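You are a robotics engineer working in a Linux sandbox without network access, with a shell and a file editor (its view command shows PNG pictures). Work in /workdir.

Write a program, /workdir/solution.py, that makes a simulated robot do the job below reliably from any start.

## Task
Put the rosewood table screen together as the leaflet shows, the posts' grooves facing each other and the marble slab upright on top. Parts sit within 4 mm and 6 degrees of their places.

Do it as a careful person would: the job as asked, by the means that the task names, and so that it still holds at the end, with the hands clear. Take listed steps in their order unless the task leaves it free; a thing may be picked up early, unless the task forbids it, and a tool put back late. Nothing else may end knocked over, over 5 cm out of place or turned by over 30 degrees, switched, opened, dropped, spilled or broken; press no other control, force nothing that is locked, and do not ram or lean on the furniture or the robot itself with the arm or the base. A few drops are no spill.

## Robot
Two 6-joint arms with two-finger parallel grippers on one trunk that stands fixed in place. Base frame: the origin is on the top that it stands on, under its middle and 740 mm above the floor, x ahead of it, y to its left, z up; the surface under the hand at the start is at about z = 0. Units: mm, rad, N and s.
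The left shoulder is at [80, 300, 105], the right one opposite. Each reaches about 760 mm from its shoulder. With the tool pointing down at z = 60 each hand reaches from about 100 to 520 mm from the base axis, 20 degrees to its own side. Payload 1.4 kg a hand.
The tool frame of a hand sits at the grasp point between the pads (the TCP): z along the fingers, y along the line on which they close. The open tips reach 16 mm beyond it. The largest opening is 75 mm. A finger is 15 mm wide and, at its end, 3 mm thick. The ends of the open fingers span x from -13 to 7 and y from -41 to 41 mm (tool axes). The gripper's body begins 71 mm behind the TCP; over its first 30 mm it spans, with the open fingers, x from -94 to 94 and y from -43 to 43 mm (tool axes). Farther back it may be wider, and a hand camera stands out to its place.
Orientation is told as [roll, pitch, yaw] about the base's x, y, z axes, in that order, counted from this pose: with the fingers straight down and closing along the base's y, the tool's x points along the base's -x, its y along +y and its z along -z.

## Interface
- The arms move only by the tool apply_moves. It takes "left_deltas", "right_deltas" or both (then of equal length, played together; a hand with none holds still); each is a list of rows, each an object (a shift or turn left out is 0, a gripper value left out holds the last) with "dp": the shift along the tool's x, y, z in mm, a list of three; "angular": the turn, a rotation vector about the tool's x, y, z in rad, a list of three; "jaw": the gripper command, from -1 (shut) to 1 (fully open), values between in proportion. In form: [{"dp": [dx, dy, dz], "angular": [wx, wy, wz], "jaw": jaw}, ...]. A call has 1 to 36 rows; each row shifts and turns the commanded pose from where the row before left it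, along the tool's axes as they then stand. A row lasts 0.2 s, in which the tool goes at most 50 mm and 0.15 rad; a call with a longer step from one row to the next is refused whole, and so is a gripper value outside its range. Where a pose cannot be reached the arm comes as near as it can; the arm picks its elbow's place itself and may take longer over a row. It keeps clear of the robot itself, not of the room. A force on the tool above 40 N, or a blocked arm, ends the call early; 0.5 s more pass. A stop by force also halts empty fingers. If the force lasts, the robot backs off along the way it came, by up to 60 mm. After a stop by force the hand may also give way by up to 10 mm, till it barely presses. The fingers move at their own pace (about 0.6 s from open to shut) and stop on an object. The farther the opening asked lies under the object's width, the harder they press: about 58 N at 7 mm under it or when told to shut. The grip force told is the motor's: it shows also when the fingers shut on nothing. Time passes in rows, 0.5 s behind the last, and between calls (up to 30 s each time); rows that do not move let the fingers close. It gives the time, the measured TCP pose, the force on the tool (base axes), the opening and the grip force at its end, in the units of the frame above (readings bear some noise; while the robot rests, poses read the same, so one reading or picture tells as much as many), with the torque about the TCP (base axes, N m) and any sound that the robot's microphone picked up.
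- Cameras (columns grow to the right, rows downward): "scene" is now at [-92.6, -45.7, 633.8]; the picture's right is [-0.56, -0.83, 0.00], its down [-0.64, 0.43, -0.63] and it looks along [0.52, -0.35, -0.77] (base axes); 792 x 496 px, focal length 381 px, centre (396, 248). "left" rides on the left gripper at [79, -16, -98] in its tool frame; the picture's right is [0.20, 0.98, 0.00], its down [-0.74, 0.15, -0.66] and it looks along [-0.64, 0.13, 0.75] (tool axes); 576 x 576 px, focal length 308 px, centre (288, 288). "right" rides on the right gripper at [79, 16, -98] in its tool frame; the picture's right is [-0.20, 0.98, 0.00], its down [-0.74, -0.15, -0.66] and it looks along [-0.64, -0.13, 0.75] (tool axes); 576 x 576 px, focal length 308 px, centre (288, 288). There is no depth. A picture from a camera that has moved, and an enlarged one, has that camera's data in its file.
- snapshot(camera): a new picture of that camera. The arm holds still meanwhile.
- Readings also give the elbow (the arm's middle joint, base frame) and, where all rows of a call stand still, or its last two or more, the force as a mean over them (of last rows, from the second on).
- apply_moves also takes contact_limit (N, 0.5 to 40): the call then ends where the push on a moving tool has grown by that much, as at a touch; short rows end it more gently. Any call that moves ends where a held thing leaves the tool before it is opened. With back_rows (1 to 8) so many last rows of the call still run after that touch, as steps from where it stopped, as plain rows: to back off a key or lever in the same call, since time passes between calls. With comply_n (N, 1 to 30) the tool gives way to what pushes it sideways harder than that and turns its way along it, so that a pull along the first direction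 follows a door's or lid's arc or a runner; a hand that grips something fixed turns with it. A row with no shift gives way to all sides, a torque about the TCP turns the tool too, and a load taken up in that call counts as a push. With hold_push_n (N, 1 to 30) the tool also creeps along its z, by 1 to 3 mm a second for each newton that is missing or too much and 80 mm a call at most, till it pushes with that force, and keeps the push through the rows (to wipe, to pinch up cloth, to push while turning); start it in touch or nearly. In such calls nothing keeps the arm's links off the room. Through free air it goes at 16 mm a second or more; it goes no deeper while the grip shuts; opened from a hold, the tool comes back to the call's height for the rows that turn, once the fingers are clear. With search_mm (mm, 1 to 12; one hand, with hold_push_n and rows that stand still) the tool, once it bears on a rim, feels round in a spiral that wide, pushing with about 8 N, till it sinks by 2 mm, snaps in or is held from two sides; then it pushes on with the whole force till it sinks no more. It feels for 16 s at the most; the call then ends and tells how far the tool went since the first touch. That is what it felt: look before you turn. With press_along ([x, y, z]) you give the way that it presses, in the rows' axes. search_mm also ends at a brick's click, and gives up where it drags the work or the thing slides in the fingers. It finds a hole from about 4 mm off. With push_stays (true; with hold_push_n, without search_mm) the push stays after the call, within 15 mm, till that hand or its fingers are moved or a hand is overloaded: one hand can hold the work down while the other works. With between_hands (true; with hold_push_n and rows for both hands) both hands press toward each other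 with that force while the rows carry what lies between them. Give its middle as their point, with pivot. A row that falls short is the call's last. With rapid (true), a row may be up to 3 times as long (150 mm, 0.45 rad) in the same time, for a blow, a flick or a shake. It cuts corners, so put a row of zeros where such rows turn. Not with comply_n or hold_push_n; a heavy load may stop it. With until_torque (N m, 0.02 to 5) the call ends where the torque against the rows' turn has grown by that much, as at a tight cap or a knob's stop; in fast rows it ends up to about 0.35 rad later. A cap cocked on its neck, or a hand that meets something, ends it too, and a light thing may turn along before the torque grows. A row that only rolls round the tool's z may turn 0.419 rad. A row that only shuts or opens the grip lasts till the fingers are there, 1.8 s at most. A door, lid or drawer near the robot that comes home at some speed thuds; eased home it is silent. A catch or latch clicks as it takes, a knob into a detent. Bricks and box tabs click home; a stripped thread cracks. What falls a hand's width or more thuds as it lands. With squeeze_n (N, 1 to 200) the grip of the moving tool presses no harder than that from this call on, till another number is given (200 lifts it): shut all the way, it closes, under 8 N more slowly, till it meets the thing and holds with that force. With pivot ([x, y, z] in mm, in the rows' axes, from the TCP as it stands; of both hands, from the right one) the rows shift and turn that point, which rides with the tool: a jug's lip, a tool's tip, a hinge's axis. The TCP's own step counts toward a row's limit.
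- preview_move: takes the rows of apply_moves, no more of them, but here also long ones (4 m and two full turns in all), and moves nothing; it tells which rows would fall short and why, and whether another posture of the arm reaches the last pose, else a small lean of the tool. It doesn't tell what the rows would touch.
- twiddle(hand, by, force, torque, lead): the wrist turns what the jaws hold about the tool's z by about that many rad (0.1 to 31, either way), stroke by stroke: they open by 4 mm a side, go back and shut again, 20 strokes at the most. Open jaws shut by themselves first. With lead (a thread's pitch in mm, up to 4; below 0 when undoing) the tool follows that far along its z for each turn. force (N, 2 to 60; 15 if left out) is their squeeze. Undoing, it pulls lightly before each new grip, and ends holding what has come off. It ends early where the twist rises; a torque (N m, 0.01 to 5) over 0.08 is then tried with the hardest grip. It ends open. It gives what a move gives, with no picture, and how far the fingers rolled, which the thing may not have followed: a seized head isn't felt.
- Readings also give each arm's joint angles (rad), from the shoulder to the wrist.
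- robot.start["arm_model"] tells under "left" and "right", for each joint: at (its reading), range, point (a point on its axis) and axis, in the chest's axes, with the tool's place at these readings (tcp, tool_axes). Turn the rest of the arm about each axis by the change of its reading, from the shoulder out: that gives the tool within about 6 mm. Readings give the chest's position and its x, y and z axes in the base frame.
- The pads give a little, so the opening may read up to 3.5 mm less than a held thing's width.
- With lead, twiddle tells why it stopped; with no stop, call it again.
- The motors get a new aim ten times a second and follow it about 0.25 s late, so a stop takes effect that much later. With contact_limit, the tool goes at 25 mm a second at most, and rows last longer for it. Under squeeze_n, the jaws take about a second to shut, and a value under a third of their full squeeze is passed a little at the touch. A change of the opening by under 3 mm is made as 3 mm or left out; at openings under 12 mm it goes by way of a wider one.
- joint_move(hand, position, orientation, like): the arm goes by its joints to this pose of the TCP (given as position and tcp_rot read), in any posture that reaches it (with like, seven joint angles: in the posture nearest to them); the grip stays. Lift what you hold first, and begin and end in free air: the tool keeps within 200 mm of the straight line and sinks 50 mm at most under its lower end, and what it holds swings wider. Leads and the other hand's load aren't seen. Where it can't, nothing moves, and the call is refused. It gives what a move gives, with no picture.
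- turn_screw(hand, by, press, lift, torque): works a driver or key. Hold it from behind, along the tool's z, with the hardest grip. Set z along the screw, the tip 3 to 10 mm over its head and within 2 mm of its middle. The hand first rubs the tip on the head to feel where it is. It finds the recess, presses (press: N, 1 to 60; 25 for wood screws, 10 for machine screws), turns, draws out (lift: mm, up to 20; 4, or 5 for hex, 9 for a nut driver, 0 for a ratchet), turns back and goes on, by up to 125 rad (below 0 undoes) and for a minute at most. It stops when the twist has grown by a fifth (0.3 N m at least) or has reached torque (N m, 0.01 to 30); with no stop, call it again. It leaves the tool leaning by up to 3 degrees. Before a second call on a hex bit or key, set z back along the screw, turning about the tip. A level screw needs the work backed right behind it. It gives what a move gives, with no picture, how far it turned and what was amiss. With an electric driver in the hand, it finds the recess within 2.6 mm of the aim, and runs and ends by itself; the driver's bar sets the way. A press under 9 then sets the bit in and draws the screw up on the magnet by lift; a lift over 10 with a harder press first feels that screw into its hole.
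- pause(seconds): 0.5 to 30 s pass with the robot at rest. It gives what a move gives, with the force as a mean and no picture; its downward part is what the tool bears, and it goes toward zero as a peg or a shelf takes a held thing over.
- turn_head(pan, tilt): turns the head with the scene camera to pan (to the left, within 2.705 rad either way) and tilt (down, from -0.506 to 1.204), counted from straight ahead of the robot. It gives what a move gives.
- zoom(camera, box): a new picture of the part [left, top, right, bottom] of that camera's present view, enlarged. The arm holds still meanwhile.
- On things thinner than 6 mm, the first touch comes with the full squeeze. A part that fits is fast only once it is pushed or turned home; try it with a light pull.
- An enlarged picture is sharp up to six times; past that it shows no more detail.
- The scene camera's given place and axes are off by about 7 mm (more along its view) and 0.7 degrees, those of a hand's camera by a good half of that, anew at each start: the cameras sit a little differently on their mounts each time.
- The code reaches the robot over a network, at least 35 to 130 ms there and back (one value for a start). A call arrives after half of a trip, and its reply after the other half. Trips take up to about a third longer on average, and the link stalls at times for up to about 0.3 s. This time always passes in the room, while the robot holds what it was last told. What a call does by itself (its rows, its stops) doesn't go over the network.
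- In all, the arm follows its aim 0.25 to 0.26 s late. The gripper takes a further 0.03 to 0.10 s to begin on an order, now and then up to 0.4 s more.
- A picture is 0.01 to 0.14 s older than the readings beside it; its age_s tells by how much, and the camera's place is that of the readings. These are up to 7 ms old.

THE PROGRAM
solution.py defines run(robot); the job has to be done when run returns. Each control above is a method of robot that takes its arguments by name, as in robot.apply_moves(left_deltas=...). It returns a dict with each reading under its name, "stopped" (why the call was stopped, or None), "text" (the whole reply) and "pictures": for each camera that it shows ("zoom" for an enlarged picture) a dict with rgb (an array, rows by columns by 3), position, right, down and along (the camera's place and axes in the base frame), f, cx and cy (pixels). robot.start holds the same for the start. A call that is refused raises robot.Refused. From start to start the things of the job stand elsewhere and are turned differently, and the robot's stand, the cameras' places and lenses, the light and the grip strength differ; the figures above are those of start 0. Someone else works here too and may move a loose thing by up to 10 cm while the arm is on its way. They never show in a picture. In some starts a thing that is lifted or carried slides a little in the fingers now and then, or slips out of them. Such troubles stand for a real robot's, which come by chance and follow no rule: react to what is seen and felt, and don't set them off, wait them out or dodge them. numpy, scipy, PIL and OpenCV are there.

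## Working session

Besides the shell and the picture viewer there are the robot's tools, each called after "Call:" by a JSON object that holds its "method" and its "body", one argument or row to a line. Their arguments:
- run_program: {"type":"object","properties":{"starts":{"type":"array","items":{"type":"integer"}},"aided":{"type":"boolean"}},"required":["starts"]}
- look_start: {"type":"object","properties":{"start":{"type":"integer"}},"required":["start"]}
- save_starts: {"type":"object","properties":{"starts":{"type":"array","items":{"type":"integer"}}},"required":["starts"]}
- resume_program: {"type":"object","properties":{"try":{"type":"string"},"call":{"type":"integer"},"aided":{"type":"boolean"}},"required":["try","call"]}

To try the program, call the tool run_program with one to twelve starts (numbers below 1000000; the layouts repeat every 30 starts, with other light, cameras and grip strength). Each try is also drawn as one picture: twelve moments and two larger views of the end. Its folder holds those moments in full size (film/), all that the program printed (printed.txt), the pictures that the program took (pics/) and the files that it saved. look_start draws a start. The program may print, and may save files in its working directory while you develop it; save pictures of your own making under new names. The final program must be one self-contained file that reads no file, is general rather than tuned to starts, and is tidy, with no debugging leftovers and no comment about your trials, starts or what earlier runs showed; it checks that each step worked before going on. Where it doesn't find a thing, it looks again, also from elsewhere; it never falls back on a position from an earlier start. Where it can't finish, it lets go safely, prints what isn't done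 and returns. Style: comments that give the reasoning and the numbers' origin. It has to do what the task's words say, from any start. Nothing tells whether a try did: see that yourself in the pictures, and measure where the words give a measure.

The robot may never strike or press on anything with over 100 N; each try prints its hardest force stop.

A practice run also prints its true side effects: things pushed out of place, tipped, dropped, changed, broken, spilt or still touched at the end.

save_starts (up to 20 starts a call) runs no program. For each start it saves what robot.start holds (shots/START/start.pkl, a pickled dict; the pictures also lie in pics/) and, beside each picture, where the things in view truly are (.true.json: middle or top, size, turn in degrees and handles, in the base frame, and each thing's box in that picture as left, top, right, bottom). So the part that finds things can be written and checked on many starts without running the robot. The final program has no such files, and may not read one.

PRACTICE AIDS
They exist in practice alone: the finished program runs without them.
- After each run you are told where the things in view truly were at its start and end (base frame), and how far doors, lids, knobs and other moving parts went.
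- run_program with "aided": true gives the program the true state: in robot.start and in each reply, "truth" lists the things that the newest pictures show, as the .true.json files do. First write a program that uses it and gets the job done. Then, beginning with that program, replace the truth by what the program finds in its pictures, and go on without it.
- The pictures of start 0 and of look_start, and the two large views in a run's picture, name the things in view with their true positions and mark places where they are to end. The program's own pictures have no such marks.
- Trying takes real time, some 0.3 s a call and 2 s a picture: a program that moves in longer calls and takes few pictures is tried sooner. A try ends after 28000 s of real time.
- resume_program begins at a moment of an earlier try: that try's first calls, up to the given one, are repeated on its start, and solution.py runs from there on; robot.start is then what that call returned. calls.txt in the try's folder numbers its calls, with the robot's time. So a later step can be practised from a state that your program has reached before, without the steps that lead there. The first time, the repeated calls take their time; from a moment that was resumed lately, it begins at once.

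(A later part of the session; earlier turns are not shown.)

View /tmp/a.png

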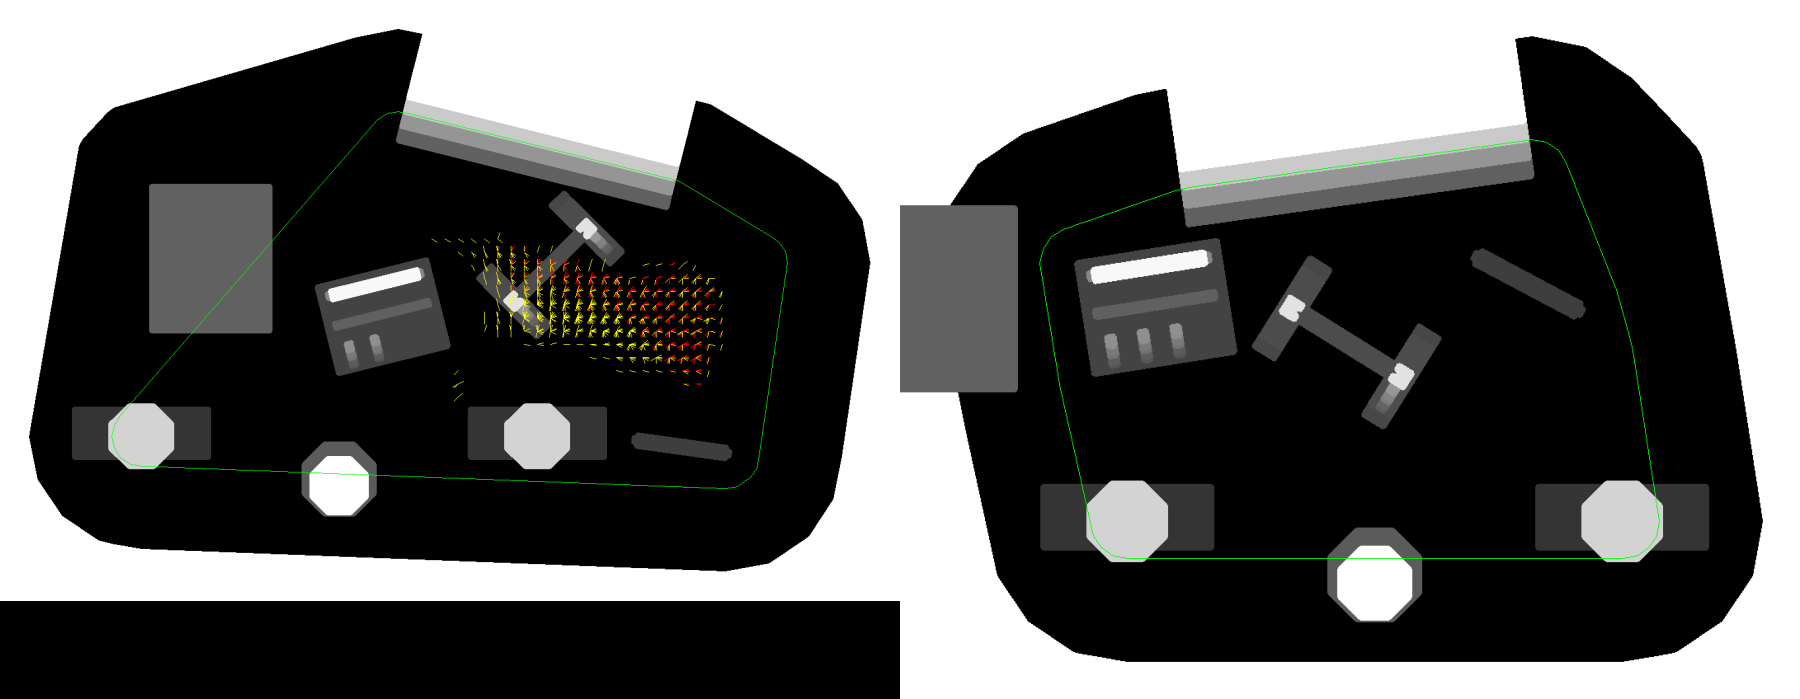

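```bash
cd /workdir; ls; ls src dev runs; wc -l src/*; cat src/a_geometry.py src/b_parts.py
```

```text
dev
pics
runs
shots
solution.py
src
start0
dev:
build.py
c1.py
c2.py
core.py
e1.py
e2.py
e3.py
e4.py
f1.py
f2.py
f3.py
hold.pkl
k0.py
kin0.py
lay.py
m0.py
sweep8.pkl
t1.py
t2.py
t3.py
t4.py
t5.py
t6.py
t7.py
t8.py
u.py
v0.py

runs:
002_start1
004_start3
005_start3
006_start3
007_start8
008_start3
009_start11
009_start3

src:
a_geometry.py
b_parts.py
c_body.py
d_belief.py
e_vision.py
f_grasps.py
g_plan.py
  222 src/a_geometry.py
  112 src/b_parts.py
  114 src/c_body.py
  169 src/d_belief.py
  282 src/e_vision.py
   75 src/f_grasps.py
  449 src/g_plan.py
 1423 total
"""Put the rosewood table screen together.

The leaflet's order is: stand, two posts, four brackets, panel, cross rail, marble slab.  Every
joint has about 0.5 mm of play and a chamfer of about 1.5 mm, while the arms' readings are off by
up to 20 mm.  So the program
  - fits edge models of the parts to pictures, and feeds the fits to one Kalman filter that holds
    the poses of the parts together with the errors of the arms and cameras;
  - plans each step (arm, grasp, way) against a relief of the table, and shifts or turns the stand
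    where the wrists could not reach a seat otherwise;
  - lets each part down by position alone: the arms are so soft that an aim a few millimetres
    below a touch presses with a few newtons;
  - looks at each result, and plans the next step from what it sees.

Units are mm, rad and N.  A pose is a 4 x 4 matrix; a twist is three shifts and a rotation vector.
"""
import functools
import itertools
from collections import namedtuple

import cv2
import numpy as np
from scipy.spatial import ConvexHull
from scipy.spatial.transform import Rotation

DEG = np.pi / 180
X, Y, Z = 0, 1, 2


class Trouble(Exception):
    """A step has gone wrong; what to do next has to be planned afresh."""


# ---------------------------------------------------------------------------------------------
# Rigid motions
# ---------------------------------------------------------------------------------------------

def shift(x=0.0, y=0.0, z=0.0):
    """Pose of a pure shift; arrays give an array of poses."""
    place = np.stack(np.broadcast_arrays(x, y, z), -1)
    pose = np.tile(np.eye(4), place.shape[:-1] + (1, 1))
    pose[..., :3, 3] = place
    return pose


def turn(axis, angle):
    """Pose of a pure turn about a coordinate axis; an array gives an array of poses."""
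    pose = np.tile(np.eye(4), np.shape(angle) + (1, 1))
    i, j = (axis + 1) % 3, (axis + 2) % 3
    pose[..., i, i] = pose[..., j, j] = np.cos(angle)
    pose[..., j, i] = np.sin(angle)
    pose[..., i, j] = -np.sin(angle)
    return pose


def make_pose(rotation, place=(0, 0, 0)):
    pose = np.eye(4)
    pose[:3, :3], pose[:3, 3] = rotation, place
    return pose


def twist(motion):
    return make_pose(cv2.Rodrigues(np.array(motion[3:], float))[0], motion[:3])


def untwist(pose):
    return np.r_[pose[:3, 3], Rotation.from_matrix(pose[:3, :3]).as_rotvec()]


def inverse(pose):
    return make_pose(pose[:3, :3].T, -pose[:3, :3].T @ pose[:3, 3])


def apply(pose, points):
    """The points moved by a pose, or by each of an array of poses."""
    return points @ np.swapaxes(pose[..., :3, :3], -1, -2) + pose[..., None, :3, 3]


def adjoint(pose):
    """Matrix that carries a twist from the pose's own frame to its parent's."""
    rotation = pose[:3, :3]
    return np.block([[rotation, np.cross(pose[:3, 3], rotation.T).T], [np.zeros((3, 3)), rotation]])


def gap(a, b):
    """Distance and angle between two poses."""
    motion = untwist(inverse(a) @ b)
    return np.linalg.norm(motion[:3]), np.linalg.norm(motion[3:])


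def straight(a, b, step, angle=0.1):
    """Poses on the straight way from a to b, without a, at most a step and an angle apart."""
    motion = untwist(inverse(a) @ b)
    count = int(max(np.linalg.norm(motion[:3]) / step, np.linalg.norm(motion[3:]) / angle)) + 1
    return np.array([a @ twist(motion * k / count) for k in range(1, count + 1)])


def unit(vectors):
    return vectors / (np.linalg.norm(vectors, axis=-1, keepdims=True) + 1e-12)


# ---------------------------------------------------------------------------------------------
# Shapes: unions of convex solids, each given by its corners
# ---------------------------------------------------------------------------------------------

def box(xs, ys, zs):
    return np.array(list(itertools.product(xs, ys, zs)), float)


def prism(outline, axis, ends):
    return np.array([np.insert(np.array(p, float), axis, end) for end in ends for p in outline])


def rod(centre, radius, axis, ends):
    """Eight-sided stand-in for a cylinder."""
    angles = (np.arange(8) + 0.5) * np.pi / 4
    return prism(centre + radius * np.c_[np.cos(angles), np.sin(angles)], axis, ends)


def chamfered(half_x, half_y, zs, below=(0, 0), above=(0, 0)):
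    """Upright bar whose ends are chamfered by (width, height)."""
    levels = {(zs[0], below[0]), (zs[0] + below[1], 0), (zs[1] - above[1], 0), (zs[1], above[0])}
    return np.vstack([box((cut - half_x, half_x - cut), (cut - half_y, half_y - cut), [z])
                      for z, cut in sorted(levels)])


def both(solids, axis):
    """The solids and their mirror images."""
    return solids + [solid * (1 - 2 * np.eye(3)[axis]) for solid in solids]


def faces_of(solids):
    """Outward face planes, an array of solids by faces by 4, filled up with repeats."""
    found = []
    for solid in solids:
        planes = ConvexHull(solid).equations
        same = np.abs(planes[:, None] - planes).max(2) < 1e-5
        found.append(planes[~np.tril(same, -1).any(1)])
    most = max(map(len, found))
    return np.array([planes[np.arange(most) % len(planes)] for planes in found])


class Body:
    """Solids with their faces, and a skin of points about a step apart for clearance checks."""

    def __init__(self, solids, step):
        self.solids, self.faces = solids, faces_of(solids)
        self.corners = np.vstack(solids)
        self.centre = (self.corners.min(0) + self.corners.max(0)) / 2
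        self.radius = np.linalg.norm(self.corners - self.centre, axis=1).max()
        points = []
        for solid in solids:
            for a, b, c in solid[ConvexHull(solid).simplices]:
                n = int(2 * max(np.linalg.norm(side) for side in (a - b, b - c, c - a)) / step) + 1
                i, j = np.tril_indices(n + 1)
                points.append(a + np.outer(i, b - a) / n + np.outer(j, c - b) / n)
        points = np.vstack(points)
        thinned = points[np.unique(points // step, axis=0, return_index=True)[1]]
        self.skin = np.vstack([self.corners, thinned])

    def holds(self, points, grow=0.0):
        return ((self.faces[..., :3] @ points.T + self.faces[..., 3:]).max(1) < grow).any(0)

    def hides(self, eye, points, grow=0.0, beyond=1.0):
        """Whether it meets the lines of sight to the points, lengthened `beyond` times."""
        hidden = np.zeros(len(points), bool)
        near = np.linalg.norm(np.cross(unit(points - eye), self.centre - eye), axis=1)
        near = near < self.radius + 2 * grow
        if near.any():
            rate = self.faces[..., :3] @ (points[near] - eye).T
            rate[np.abs(rate) < 1e-9] = 1e-9
            cross = (grow - self.faces[..., :3] @ eye - self.faces[..., 3])[..., None] / rate
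            enters = np.where(rate < 0, cross, 0).max(1)
            leaves = np.where(rate > 0, cross, beyond).min(1)
            hidden[near] = (np.maximum(enters, 0) < np.minimum(leaves, beyond)).any(0)
        return hidden


class Shape(Body):
    """A thing's body, with sample points along the edges that a camera can see.

    `holes` add the rims of mortises.  Edges of the solids numbered in `rounded` show only where
    they are the outline.
    """

    def __init__(self, solids, colour, holes=(), rounded=(), step=2.0):
        super().__init__(solids, 3 * step)
        self.colour = colour
        samples = []
        for number, solid in enumerate([*solids, *holes]):
            planes = faces_of([solid])[0]
            on = np.abs(solid @ planes[:, :3].T + planes[:, 3]) < 1e-5
            for i, j in itertools.combinations(range(len(solid)), 2):
                length = np.linalg.norm(solid[j] - solid[i])
                if (on[i] & on[j]).sum() >= 2 and length > 2.4:
                    way = (solid[j] - solid[i]) / length
                    count = max(1, round((length - 1.5) / step))
                    for along in 0.75 + (np.arange(count) + 0.5) / count * (length - 1.5):
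                        samples.append([*(solid[i] + along * way), *way, count, number in rounded])
        samples = np.array(samples)
        # Where solids join flush there is no edge: half of a small circle round it is material.
        points, ways = samples[:, :3], samples[:, 3:6]
        across = unit(np.cross(ways, [0.31, 0.57, 0.76]))
        circle = np.vstack([points + 0.1 * (np.cos(a) * across + np.sin(a) * np.cross(ways, across))
                            for a in np.arange(36) * 10 * DEG])
        material = self.holds(circle) & ~Body(holes, 10).holds(circle) if holes else self.holds(circle)
        filled = material.reshape(36, -1).mean(0)
        samples = samples[(np.abs(filled - 0.5) > 0.06) & (filled > 0.05) & (filled < 0.9)]
        self.points, self.ways = samples[:, :3], samples[:, 3:6]
        self.siblings, self.rounded = samples[:, 6], samples[:, 7] > 0

    def seen_from(self, eye):
        """Which samples show from the eye, and which of them are on the outline."""
        sight = unit(self.points - eye)
        across = np.cross(sight, self.ways)
        shown = (np.linalg.norm(across, axis=1) > 0.3) & ~self.hides(eye, self.points - 0.5 * sight)
        outline = np.zeros(len(shown), bool)
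        points, across = self.points[shown], 0.3 * unit(across[shown])
        outline[shown] = (self.hides(eye, points + across, beyond=3)
                          != self.hides(eye, points - across, beyond=3))
        return shown & (outline | ~self.rounded), outline


# ---------------------------------------------------------------------------------------------
# The kit.  All sizes were measured in enlarged pictures of the parts, to about 0.2 mm.
# ---------------------------------------------------------------------------------------------

FOOT_TOP = 27.6        # height of the stand's feet and beam
POST_X = 78.0          # centre mortises, from the middle of the stand
BRACKET_Y = 29.0       # outer mortises, from the middle of a foot
POST_LENGTH = 125.0    # above the shoulder
PANEL_HEIGHT = 38.4
RAIL_HEIGHT = 16.0
SLAB_HEIGHT = 165.0
HOLDER_TOP = 20.8
LEAFLET_TOP = (135.0, 265.0)    # its upper edge, behind and above the lower one


def stand_shape():
    """x along the beam, origin on the table."""
    width = (64.1, 92.0)
    end = prism([(47.8, 0), (63.3, 0), (63.3, 9), (60.9, 16.7), (47.8, 24)], X, width)
    foot = [box(width, (-47.8, 47.8), (3.9, FOOT_TOP))]
    foot += both([end, box(width, (34.5, 47.8), (0, 3.9))], Y)
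    beam = box((-64.1, 64.1), (-8.8, 8.8), (14, FOOT_TOP))
    mortises = [box((-6.25, 6.25), (-6.25, 6.25), (9, FOOT_TOP)) + [POST_X, 0, 0]]
    mortises += both([box((-4.25, 4.25), (-9.25, 9.25), (13, FOOT_TOP)) + [POST_X, BRACKET_Y, 0]], Y)
    return Shape(both(foot, X) + [beam], 'rosewood', holes=both(mortises, X))


def post_shape():
    """Upright, groove toward +x, origin at the shoulder above the square tenon."""
    length = (0, POST_LENGTH)
    return Shape([box((-9, 4), (-10, 10), length), *both([box((4, 9), (4.5, 10), length)], Y),
                  chamfered(6, 6, (-18, 0), below=(1.5, 2))], 'rosewood')


def bracket_shape():
    """Upright, straight edge toward +x, origin at the shoulder above the tenon."""
    carved = [(-16.5, 0), (-17.5, 7), (-13.5, 14.5), (-5.8, 20.5), (-5.5, 31), (-2, 40), (6, 45),
              (7, 55), (11.5, 62), (17.9, 62.7)]
    slices = [prism([low, high, (18, high[1]), (18, low[1])], Y, (-4, 4))
              for low, high in zip(carved, carved[1:])]
    return Shape(slices + [chamfered(9, 4, (-14, 0), below=(1.3, 2))], 'boxwood')


def panel_shape():
    """x along it, origin under its middle (as for the rail and the slab)."""
    return Shape([chamfered(73.5, 4, (0, PANEL_HEIGHT), (1.3, 2.5), (1.3, 2.5))], 'boxwood')


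def rail_shape():
    section = [(y * side, z) for side in (-1, 1) for y, z in ((7.8, 0), (9, 1.2), (9, 14.8), (7.8, 16))]
    return Shape([prism(section, X, (-68.2, 68.2)),
                  chamfered(73.5, 4, (0, RAIL_HEIGHT), (1.3, 2), (1.3, 2))], 'rosewood', rounded=[0])


def slab_shape():
    return Shape([box((-67.8, 67.8), (-7, 7), (0, SLAB_HEIGHT)),
                  chamfered(73.5, 4, (0, 70), below=(1.3, 2.5))], 'rosewood')


def holder_shape():
    """x from the brackets toward the slab, origin on the table under the panel."""
    return Shape([box((-71.7, 64.6), (-86, 86), (0, HOLDER_TOP))], 'boxwood')


def leaflet_shape():
    """An easel, y away from the reader, origin under the middle of its front edge."""
    ridge = [np.multiply(LEAFLET_TOP, k / 6) for k in range(7)] + [(193, 0)]
    slices = [np.unique(prism([a, b, (b[0], 0), (a[0], 0)], X, (-210, 210)), axis=0)
              for a, b in zip(ridge, ridge[1:])]
    return Shape(slices, 'paper', step=8.0)


SHAPES = {'stand': stand_shape(), 'post': post_shape(), 'bracket': bracket_shape(),
          'panel': panel_shape(), 'rail': rail_shape(), 'slab': slab_shape(),
          'holder': holder_shape(), 'leaflet': leaflet_shape()}


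def kind_of(name):
    """Things and seats of one kind are told apart by a number: 'post1', 'post2'."""
    return name.rstrip('0123456789')


def shape_of(name):
    return SHAPES[kind_of(name)]


# How things rest on the table, with the middle of their footprint over the origin.
RESTS = {'post': [shift(53.5, 0, 9) @ turn(Y, -90 * DEG)],
         **{kind: [np.eye(4)] for kind in ('stand', 'rail', 'holder', 'leaflet')}}

# Where the parts stand in the holder as it is delivered.
SLOTS = {**{f'bracket{n + 1}': shift(-48, y, HOLDER_TOP) for n, y in enumerate((-60, -20, 20, 60))},
         'panel': shift(0, 0, 6) @ turn(Z, 90 * DEG), 'slab': shift(46.4, 0, 6) @ turn(Z, 90 * DEG)}

# Where they belong on the stand: grooves and straight edges face inward.
SEATS = {'post1': shift(POST_X, 0, FOOT_TOP) @ turn(Z, np.pi), 'post2': shift(-POST_X, 0, FOOT_TOP),
         **{f'bracket{n + 1}': shift(x * POST_X, y * BRACKET_Y, FOOT_TOP) @ turn(Z, -y * 90 * DEG)
            for n, (x, y) in enumerate(((1, 1), (-1, 1), (1, -1), (-1, -1)))},
         'panel': shift(z=FOOT_TOP), 'rail': shift(z=FOOT_TOP + PANEL_HEIGHT),
         'slab': shift(z=FOOT_TOP + PANEL_HEIGHT + RAIL_HEIGHT)}
ORDER = ('post', 'bracket', 'panel', 'rail', 'slab')

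# How far a part travels from the mouth of its mortise or grooves down to its seat.
TRAVEL = {'post': 18.0, 'bracket': 14.0, 'panel': POST_LENGTH, 'rail': POST_LENGTH - PANEL_HEIGHT,
          'slab': POST_LENGTH - PANEL_HEIGHT - RAIL_HEIGHT}

# Turns that leave a part as it was.
HALF_TURN = turn(Z, np.pi)
SYMMETRIES = {'post': [np.eye(4)], 'bracket': [np.eye(4)], 'panel': [np.eye(4), HALF_TURN],
              'rail': [np.eye(4), HALF_TURN], 'slab': [np.eye(4), HALF_TURN]}
```

```bash
cd /workdir; cat src/c_body.py src/d_belief.py
```

```text
# ---------------------------------------------------------------------------------------------
# The robot's body.  Link lengths and joint ranges are those of robot.start["arm_model"]; the
# angles here are counted as yaw, shoulder, elbow, wrist pitch, wrist side and roll.
# ---------------------------------------------------------------------------------------------

SIDES = ('right', 'left')
BASES = {'right': np.array([60.0, -300, 0]), 'left': np.array([60.0, 300, 0])}
JOINT_LOW = np.array([-2.58, -1.536, 0.035, -1.536, -1.536, -2.059])
JOINT_HIGH = np.array([2.58, 2.059, 3.054, 1.536, 1.536, 2.059])
JOINT_AXES = (Z, Y, Y, Y, X, Z)
SHOULDER, UPPER_ARM, FOREARM, WRIST_DROP = (20.0, 105.0), 264.0, (245.0, 60.0), 74.0
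WRIST_TO_TCP = np.array([44.0, 0, 166.25])
PARKED = np.array([0, -0.35, 1.4, 1.4, 0, 0])    # drawn in, with the hand 300 mm up
FINGERS_DOWN = turn(Y, np.pi)    # the tool's orientation at roll, pitch and yaw 0


def link_poses(side, q):
    """Poses of turret, upper arm, forearm, the three wrist links and the tool; q may be an array."""
    turret = shift(*BASES[side]) @ turn(Z, q[..., 0])
    upper = turret @ shift(SHOULDER[0], 0, SHOULDER[1]) @ turn(Y, q[..., 1])
    fore = upper @ shift(z=UPPER_ARM) @ turn(Y, q[..., 2] - np.pi / 2)
    pitch = fore @ shift(FOREARM[0], 0, FOREARM[1]) @ turn(Y, q[..., 3] - np.pi / 2)
    sway = pitch @ shift(z=-WRIST_DROP) @ turn(X, q[..., 4])
    roll = sway @ turn(Z, q[..., 5])
    return turret, upper, fore, pitch, sway, roll, roll @ FINGERS_DOWN @ shift(*WRIST_TO_TCP)


def tool_pose(side, q):
    return link_poses(side, q)[-1]


def joints_for(side, pose):
    """Joint angles for a tool pose, or an array of poses; NaN where it is too near or too far."""
    rotation = pose[..., :3, :3]
    x, y, z = np.moveaxis(pose[..., :3, 3] - rotation @ WRIST_TO_TCP - BASES[side], -1, 0)
    yaw = np.arctan2(y, x)
    cos, sin = np.cos(yaw)[..., None], np.sin(yaw)[..., None]
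    outward = cos * rotation[..., 0, :] + sin * rotation[..., 1, :]
    sideways = cos * rotation[..., 1, :] - sin * rotation[..., 0, :]
    sway = np.arcsin(np.clip(sideways[..., 2], -1, 1))
    pitch = np.arctan2(-outward[..., 2], -rotation[..., 2, 2])
    roll = np.arctan2(-sideways[..., 0], sideways[..., 1])
    out = np.hypot(x, y) - SHOULDER[0] + WRIST_DROP * np.sin(pitch)
    up = z - SHOULDER[1] + WRIST_DROP * np.cos(pitch)
    fore, span = np.hypot(*FOREARM), np.hypot(out, up)
    # Nearly stretched, or with the wrist close to the turret's axis, the arm is hard to steer.
    span = np.where((span < 0.985 * (UPPER_ARM + fore)) & (np.hypot(x, y) > 110), span, np.nan)
    at_shoulder = np.clip((UPPER_ARM ** 2 + span ** 2 - fore ** 2) / (2 * UPPER_ARM * span), -1, 1)
    at_elbow = np.clip((UPPER_ARM ** 2 + fore ** 2 - span ** 2) / (2 * UPPER_ARM * fore), -1, 1)
    shoulder = np.arctan2(out, up) - np.arccos(at_shoulder)
    elbow = np.pi - np.arccos(at_elbow) + np.arctan2(FOREARM[1], FOREARM[0])
    return np.stack([yaw, shoulder, elbow, pitch + np.pi - shoulder - elbow, sway, roll], -1)


def slack(q):
    """Angle to the nearest end of a joint's range; negative where the pose is out of reach."""
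    return np.nan_to_num(np.minimum(q - JOINT_LOW, JOINT_HIGH - q).min(-1), nan=-1.0)


def leaning(azimuth, tilt, roll=0):
    """Tool whose fingers point down and, by the tilt, toward the azimuth (all in degrees).

    With roll 0 the camera is on the side opposite the azimuth: the low side, if tilt > 0.
    """
    return turn(Z, azimuth * DEG) @ turn(Y, -tilt * DEG) @ FINGERS_DOWN @ turn(Z, roll * DEG)


def finger_body(sign):
    """A finger in the tool frame, shut; from sections (z, x of the sloping back edge, thickness)."""
    pieces = (((17, -13, 3), (-10, -40, 9), (-28, -58, 16)),
              ((-28, -58, 16), (-44, -80, 32), (-50, -95, 33), (-60, -95, 33)))
    return Body([np.vstack([box((back, 6), (0, sign * thick), [z]) for z, back, thick in sections])
                 for sections in pieces], 5)


def camera_body(y):
    stalk = np.vstack([box([-20], (-4, 4), (-121, -111)), box([84], (y - 5, y + 5), (-109, -99))])
    return Body([stalk, rod((85, -105), 14.5, Y, (y - 12, y + 12))], 6)


# Outlines of the hand and the links, measured in pictures and rounded outward.
FINGERS = {sign: finger_body(sign) for sign in (1, -1)}
PALM = Body([box((-95, 6), (-43, 43), (-75, -55)), box((-95, -70), (-14, 14), (-100, -75)),
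             rod((-44, 0), 32, Z, (-190, -75))], 8)
CAMERAS = {'right': camera_body(17.5), 'left': camera_body(-17.5)}
TURRET = Body([rod((0, 0), 50, Z, (0, 140)), box((-32, 42), (-102, 102), (0, 8))], 30)
TRUNK = Body([rod((-5, 0), 58, Z, (0, 40)), rod((-15, 0), 45, Z, (0, 300))], 30)
LINKS = {1: Body([rod((0, 0), 38, Z, (-30, 230)), rod((0, UPPER_ARM), 44, Y, (-48, 48))], 25),
         2: Body([np.vstack([box((-25, 40), (-45, 45), (0, 80)), box([110], (-40, 40), (30, 90))]),
                  rod((0, FOREARM[1]), 34, X, (110, 280))], 25),
         3: Body([box((-38, 38), (-40, 40), (-74, 36)), rod((0, -WRIST_DROP), 37, X, (-40, 88))], 20)}


def hand_bodies(side, opening):
    """The bodies of a hand with their poses in the tool frame."""
    return ([(finger, shift(y=sign * opening / 2)) for sign, finger in FINGERS.items()]
            + [(PALM, np.eye(4)), (CAMERAS[side], np.eye(4))])


@functools.lru_cache(None)
def hand_skin(side, opening):
    return np.vstack([apply(pose, body.skin) for body, pose in hand_bodies(side, opening)])


def arm_bodies(side, q, opening):
    """The moving bodies of an arm with their poses in the base frame."""
    links = link_poses(side, q)
    return ([(body, links[-1] @ pose) for body, pose in hand_bodies(side, opening)]
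            + [(body, links[link]) for link, body in LINKS.items()])


FIXED_BODIES = [(TRUNK, np.eye(4))] + [(TURRET, shift(*base)) for base in BASES.values()]


# ---------------------------------------------------------------------------------------------
# What is believed: where things are, and how the robot's readings err
# ---------------------------------------------------------------------------------------------

# A joint's true angle is its reading plus these terms.  Each row gives the spread, in degrees,
# for the six joints; the sizes come from fitting the terms to many views of a thing at rest.
JOINT_TERMS = DEG * np.array([
    [1.2, 1.2, 1.2, 1.5, 1.2, 1.2],           # a fixed offset
    [0.0, 0.1, 0.2, 0.6, 0.6, 0.6],           # bending, per N m of the weight's torque
    [0.0, 0.4, 0.0, 0.3, 0.3, 0.2],           # play, taken up on the side of that torque
    [0.1, 0.1, 0.1, 0.15, 0.15, 0.4],         # play, taken up by the last motion
    [0.3, 0.3, 0.3, 0.3, 0.3, 0.3],           # per rad away from the working posture
    [0.1, 0.1, 0.12, 0.2, 0.2, 0.25]])        # the rest, which holds only near one posture
USUAL_BENDING = DEG * np.array([0, 0.03, 0.14, 0.6, 0, 0])
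WORKING_POSTURE = np.array([0, 0.3, 1.6, 0.8, 0, 0])
REST_RANGE = 0.6       # rad of joint motion over which that rest is forgotten
# Rough weights in N: (link, weight, place in the link's frame).
LINK_WEIGHTS = ((1, 13.7, (0, 0, 132)), (2, 9.8, (122, 0, 30)), (3, 4.4, (0, 0, -74)),
                (4, 3.9, (0, 0, -30)), (6, 5.9, (-39, 0, -81)))


def spread(shifts, degrees):
    """Covariance of a twist from standard deviations along and about the axes."""
    return np.diag(np.r_[np.ones(3) * shifts, np.ones(3) * degrees * DEG] ** 2)


def on_table(pose, millimetres, degrees):
    """Covariance, in its own frame, of a thing that can only shift and turn on the table."""
    into = adjoint(make_pose(pose[:3, :3].T))
    return into @ spread([millimetres, millimetres, 0.1], np.array([0.05, 0.05, degrees])) @ into.T


class Belief:
    """An error-state Kalman filter over a tree of frames.

    Cameras and things are nodes with a pose relative to a parent: the base (None), a hand, the
    head, the holder or the stand.  The hands' poses follow from the joint readings and the error
    terms above.  One fit of a thing in a picture corrects everything on the way between the two.
    """

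    def __init__(self):
        self.cov = np.zeros((0, 0))
        self.slots, self.parent, self.local = {}, {}, {}
        self.terms, self.joints, self.lag, self.opening, self.load = {}, {}, {}, {}, {}
        for side in SIDES:
            self.reset(side, np.diag(JOINT_TERMS.ravel() ** 2))
            self.terms[side] = np.zeros(JOINT_TERMS.shape)
            self.terms[side][1] = USUAL_BENDING
            self.lag[side], self.load[side] = np.zeros(6), 0.0

    def reset(self, name, cov):
        """Forget how the name's error was tied to the others, and give it this covariance."""
        if name not in self.slots:
            self.slots[name] = slice(len(self.cov), len(self.cov) + len(cov))
            self.cov = np.pad(self.cov, (0, len(cov)))
        slot = self.slots[name]
        self.cov[slot], self.cov[:, slot] = 0, 0
        self.cov[slot, slot] = cov

    def put(self, name, parent, pose, cov):
        self.parent[name], self.local[name] = parent, pose
        self.reset(name, cov)

    def drop(self, name):
        for member in self.family(name):
            del self.parent[member], self.local[member]

    def loosen(self, name, cov):
        self.cov[self.slots[name], self.slots[name]] += cov

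    def things(self):
        return [name for name in self.parent if kind_of(name) in SHAPES]

    def family(self, name):
        return [name] + [other for other in self.things() if self.parent[other] == name]

    def scene(self):
        """Poses in the base frame of all things that are not in a hand."""
        return {name: self.pose(name) for name in self.things() if self.parent[name] not in SIDES}

    def read_arm(self, side, joints, aimed, opening):
        """Take in new readings of an arm, and the joint angles that it was aimed at."""
        moved = np.linalg.norm(joints - self.joints.get(side, joints))
        keep = np.exp(-moved / REST_RANGE)
        rest = slice(self.slots[side].stop - 6, self.slots[side].stop)
        self.terms[side][-1] *= keep
        self.cov[rest] *= keep
        self.cov[:, rest] *= keep
        self.cov[rest, rest] += (1 - keep ** 2) * np.diag(JOINT_TERMS[-1] ** 2)
        self.joints[side], self.opening[side] = joints, opening
        self.lag[side] = np.tanh(np.nan_to_num(aimed - joints) / 0.004)

    def factors(self, side, q):
        """What each error term is multiplied by at these joint readings."""
        links = link_poses(side, q)
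        weights = (*LINK_WEIGHTS, (6, self.load[side], (0, 0, 0)))
        torque = np.zeros(6)
        for link, weight, place in weights:
            point = links[link][:3] @ [*place, 1]
            for joint in range(min(link + 1, 6)):
                arm, axis = point - links[joint][:3, 3], links[joint][:3, JOINT_AXES[joint]]
                torque[joint] += weight * (arm[0] * axis[1] - arm[1] * axis[0]) / 1000
        return np.array([np.ones(6), torque, np.tanh(torque / 0.04), self.lag[side],
                         q - WORKING_POSTURE, np.ones(6)])

    def joint_error(self, side, q):
        return (self.terms[side] * self.factors(side, q)).sum(0)

    def true_joints(self, side):
        return self.joints[side] + self.joint_error(side, self.joints[side])

    def frame(self, name):
        """Pose in the base frame, and its twist there for each error of the state."""
        rates = np.zeros((6, len(self.cov)))
        if name is None:
            return np.eye(4), rates
        if name in SIDES:
            factors = self.factors(name, self.joints[name])
            links = link_poses(name, self.joints[name] + (self.terms[name] * factors).sum(0))
            axes = np.array([adjoint(link)[:, 3 + axis] for link, axis in zip(links, JOINT_AXES)]).T
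            rates[:, self.slots[name]] = np.hstack([axes * row for row in factors])
            return links[-1], rates
        pose, rates = self.frame(self.parent[name])
        pose = pose @ self.local[name]
        rates[:, self.slots[name]] = adjoint(pose)
        return pose, rates

    def pose(self, name):
        if name is None:
            return np.eye(4)
        if name in SIDES:
            return tool_pose(name, self.true_joints(name))
        return self.pose(self.parent[name]) @ self.local[name]

    def relative(self, observer, name):
        """The name's pose as seen from the observer, and its own-frame twist for each error."""
        (near, near_rates), (far, far_rates) = self.frame(observer), self.frame(name)
        return inverse(near) @ far, adjoint(inverse(far)) @ (far_rates - near_rates)

    def doubt(self, observer, name):
        """Covariance of that relative pose."""
        rates = self.relative(observer, name)[1]
        return rates @ self.cov @ rates.T

    def observe(self, observer, name, measured, information):
        """Iterated Kalman update with a measured relative pose and its information matrix."""
        applied = np.zeros(len(self.cov))
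        for _ in range(3):
            pose, rates = self.relative(observer, name)
            linked = self.cov @ rates.T
            gain = linked @ np.linalg.solve(np.eye(6) + information @ rates @ linked, information)
            step = gain @ (untwist(inverse(pose) @ measured) + rates @ applied) - applied
            applied += step
            for node in self.parent:
                self.local[node] = self.local[node] @ twist(step[self.slots[node]])
            for side in SIDES:
                self.terms[side] += step[self.slots[side]].reshape(JOINT_TERMS.shape)
        self.cov -= gain @ linked.T
        self.cov = (self.cov + self.cov.T) / 2

    def bodies(self):
        """Name, body and pose of everything that can stand in a camera's way."""
        found = [(name, shape_of(name), self.pose(name)) for name in self.things()]
        for side in SIDES:
            found += [(side, *piece) for piece in
                      arm_bodies(side, self.true_joints(side), self.opening[side])]
        return found + [('trunk', *piece) for piece in FIXED_BODIES]
```

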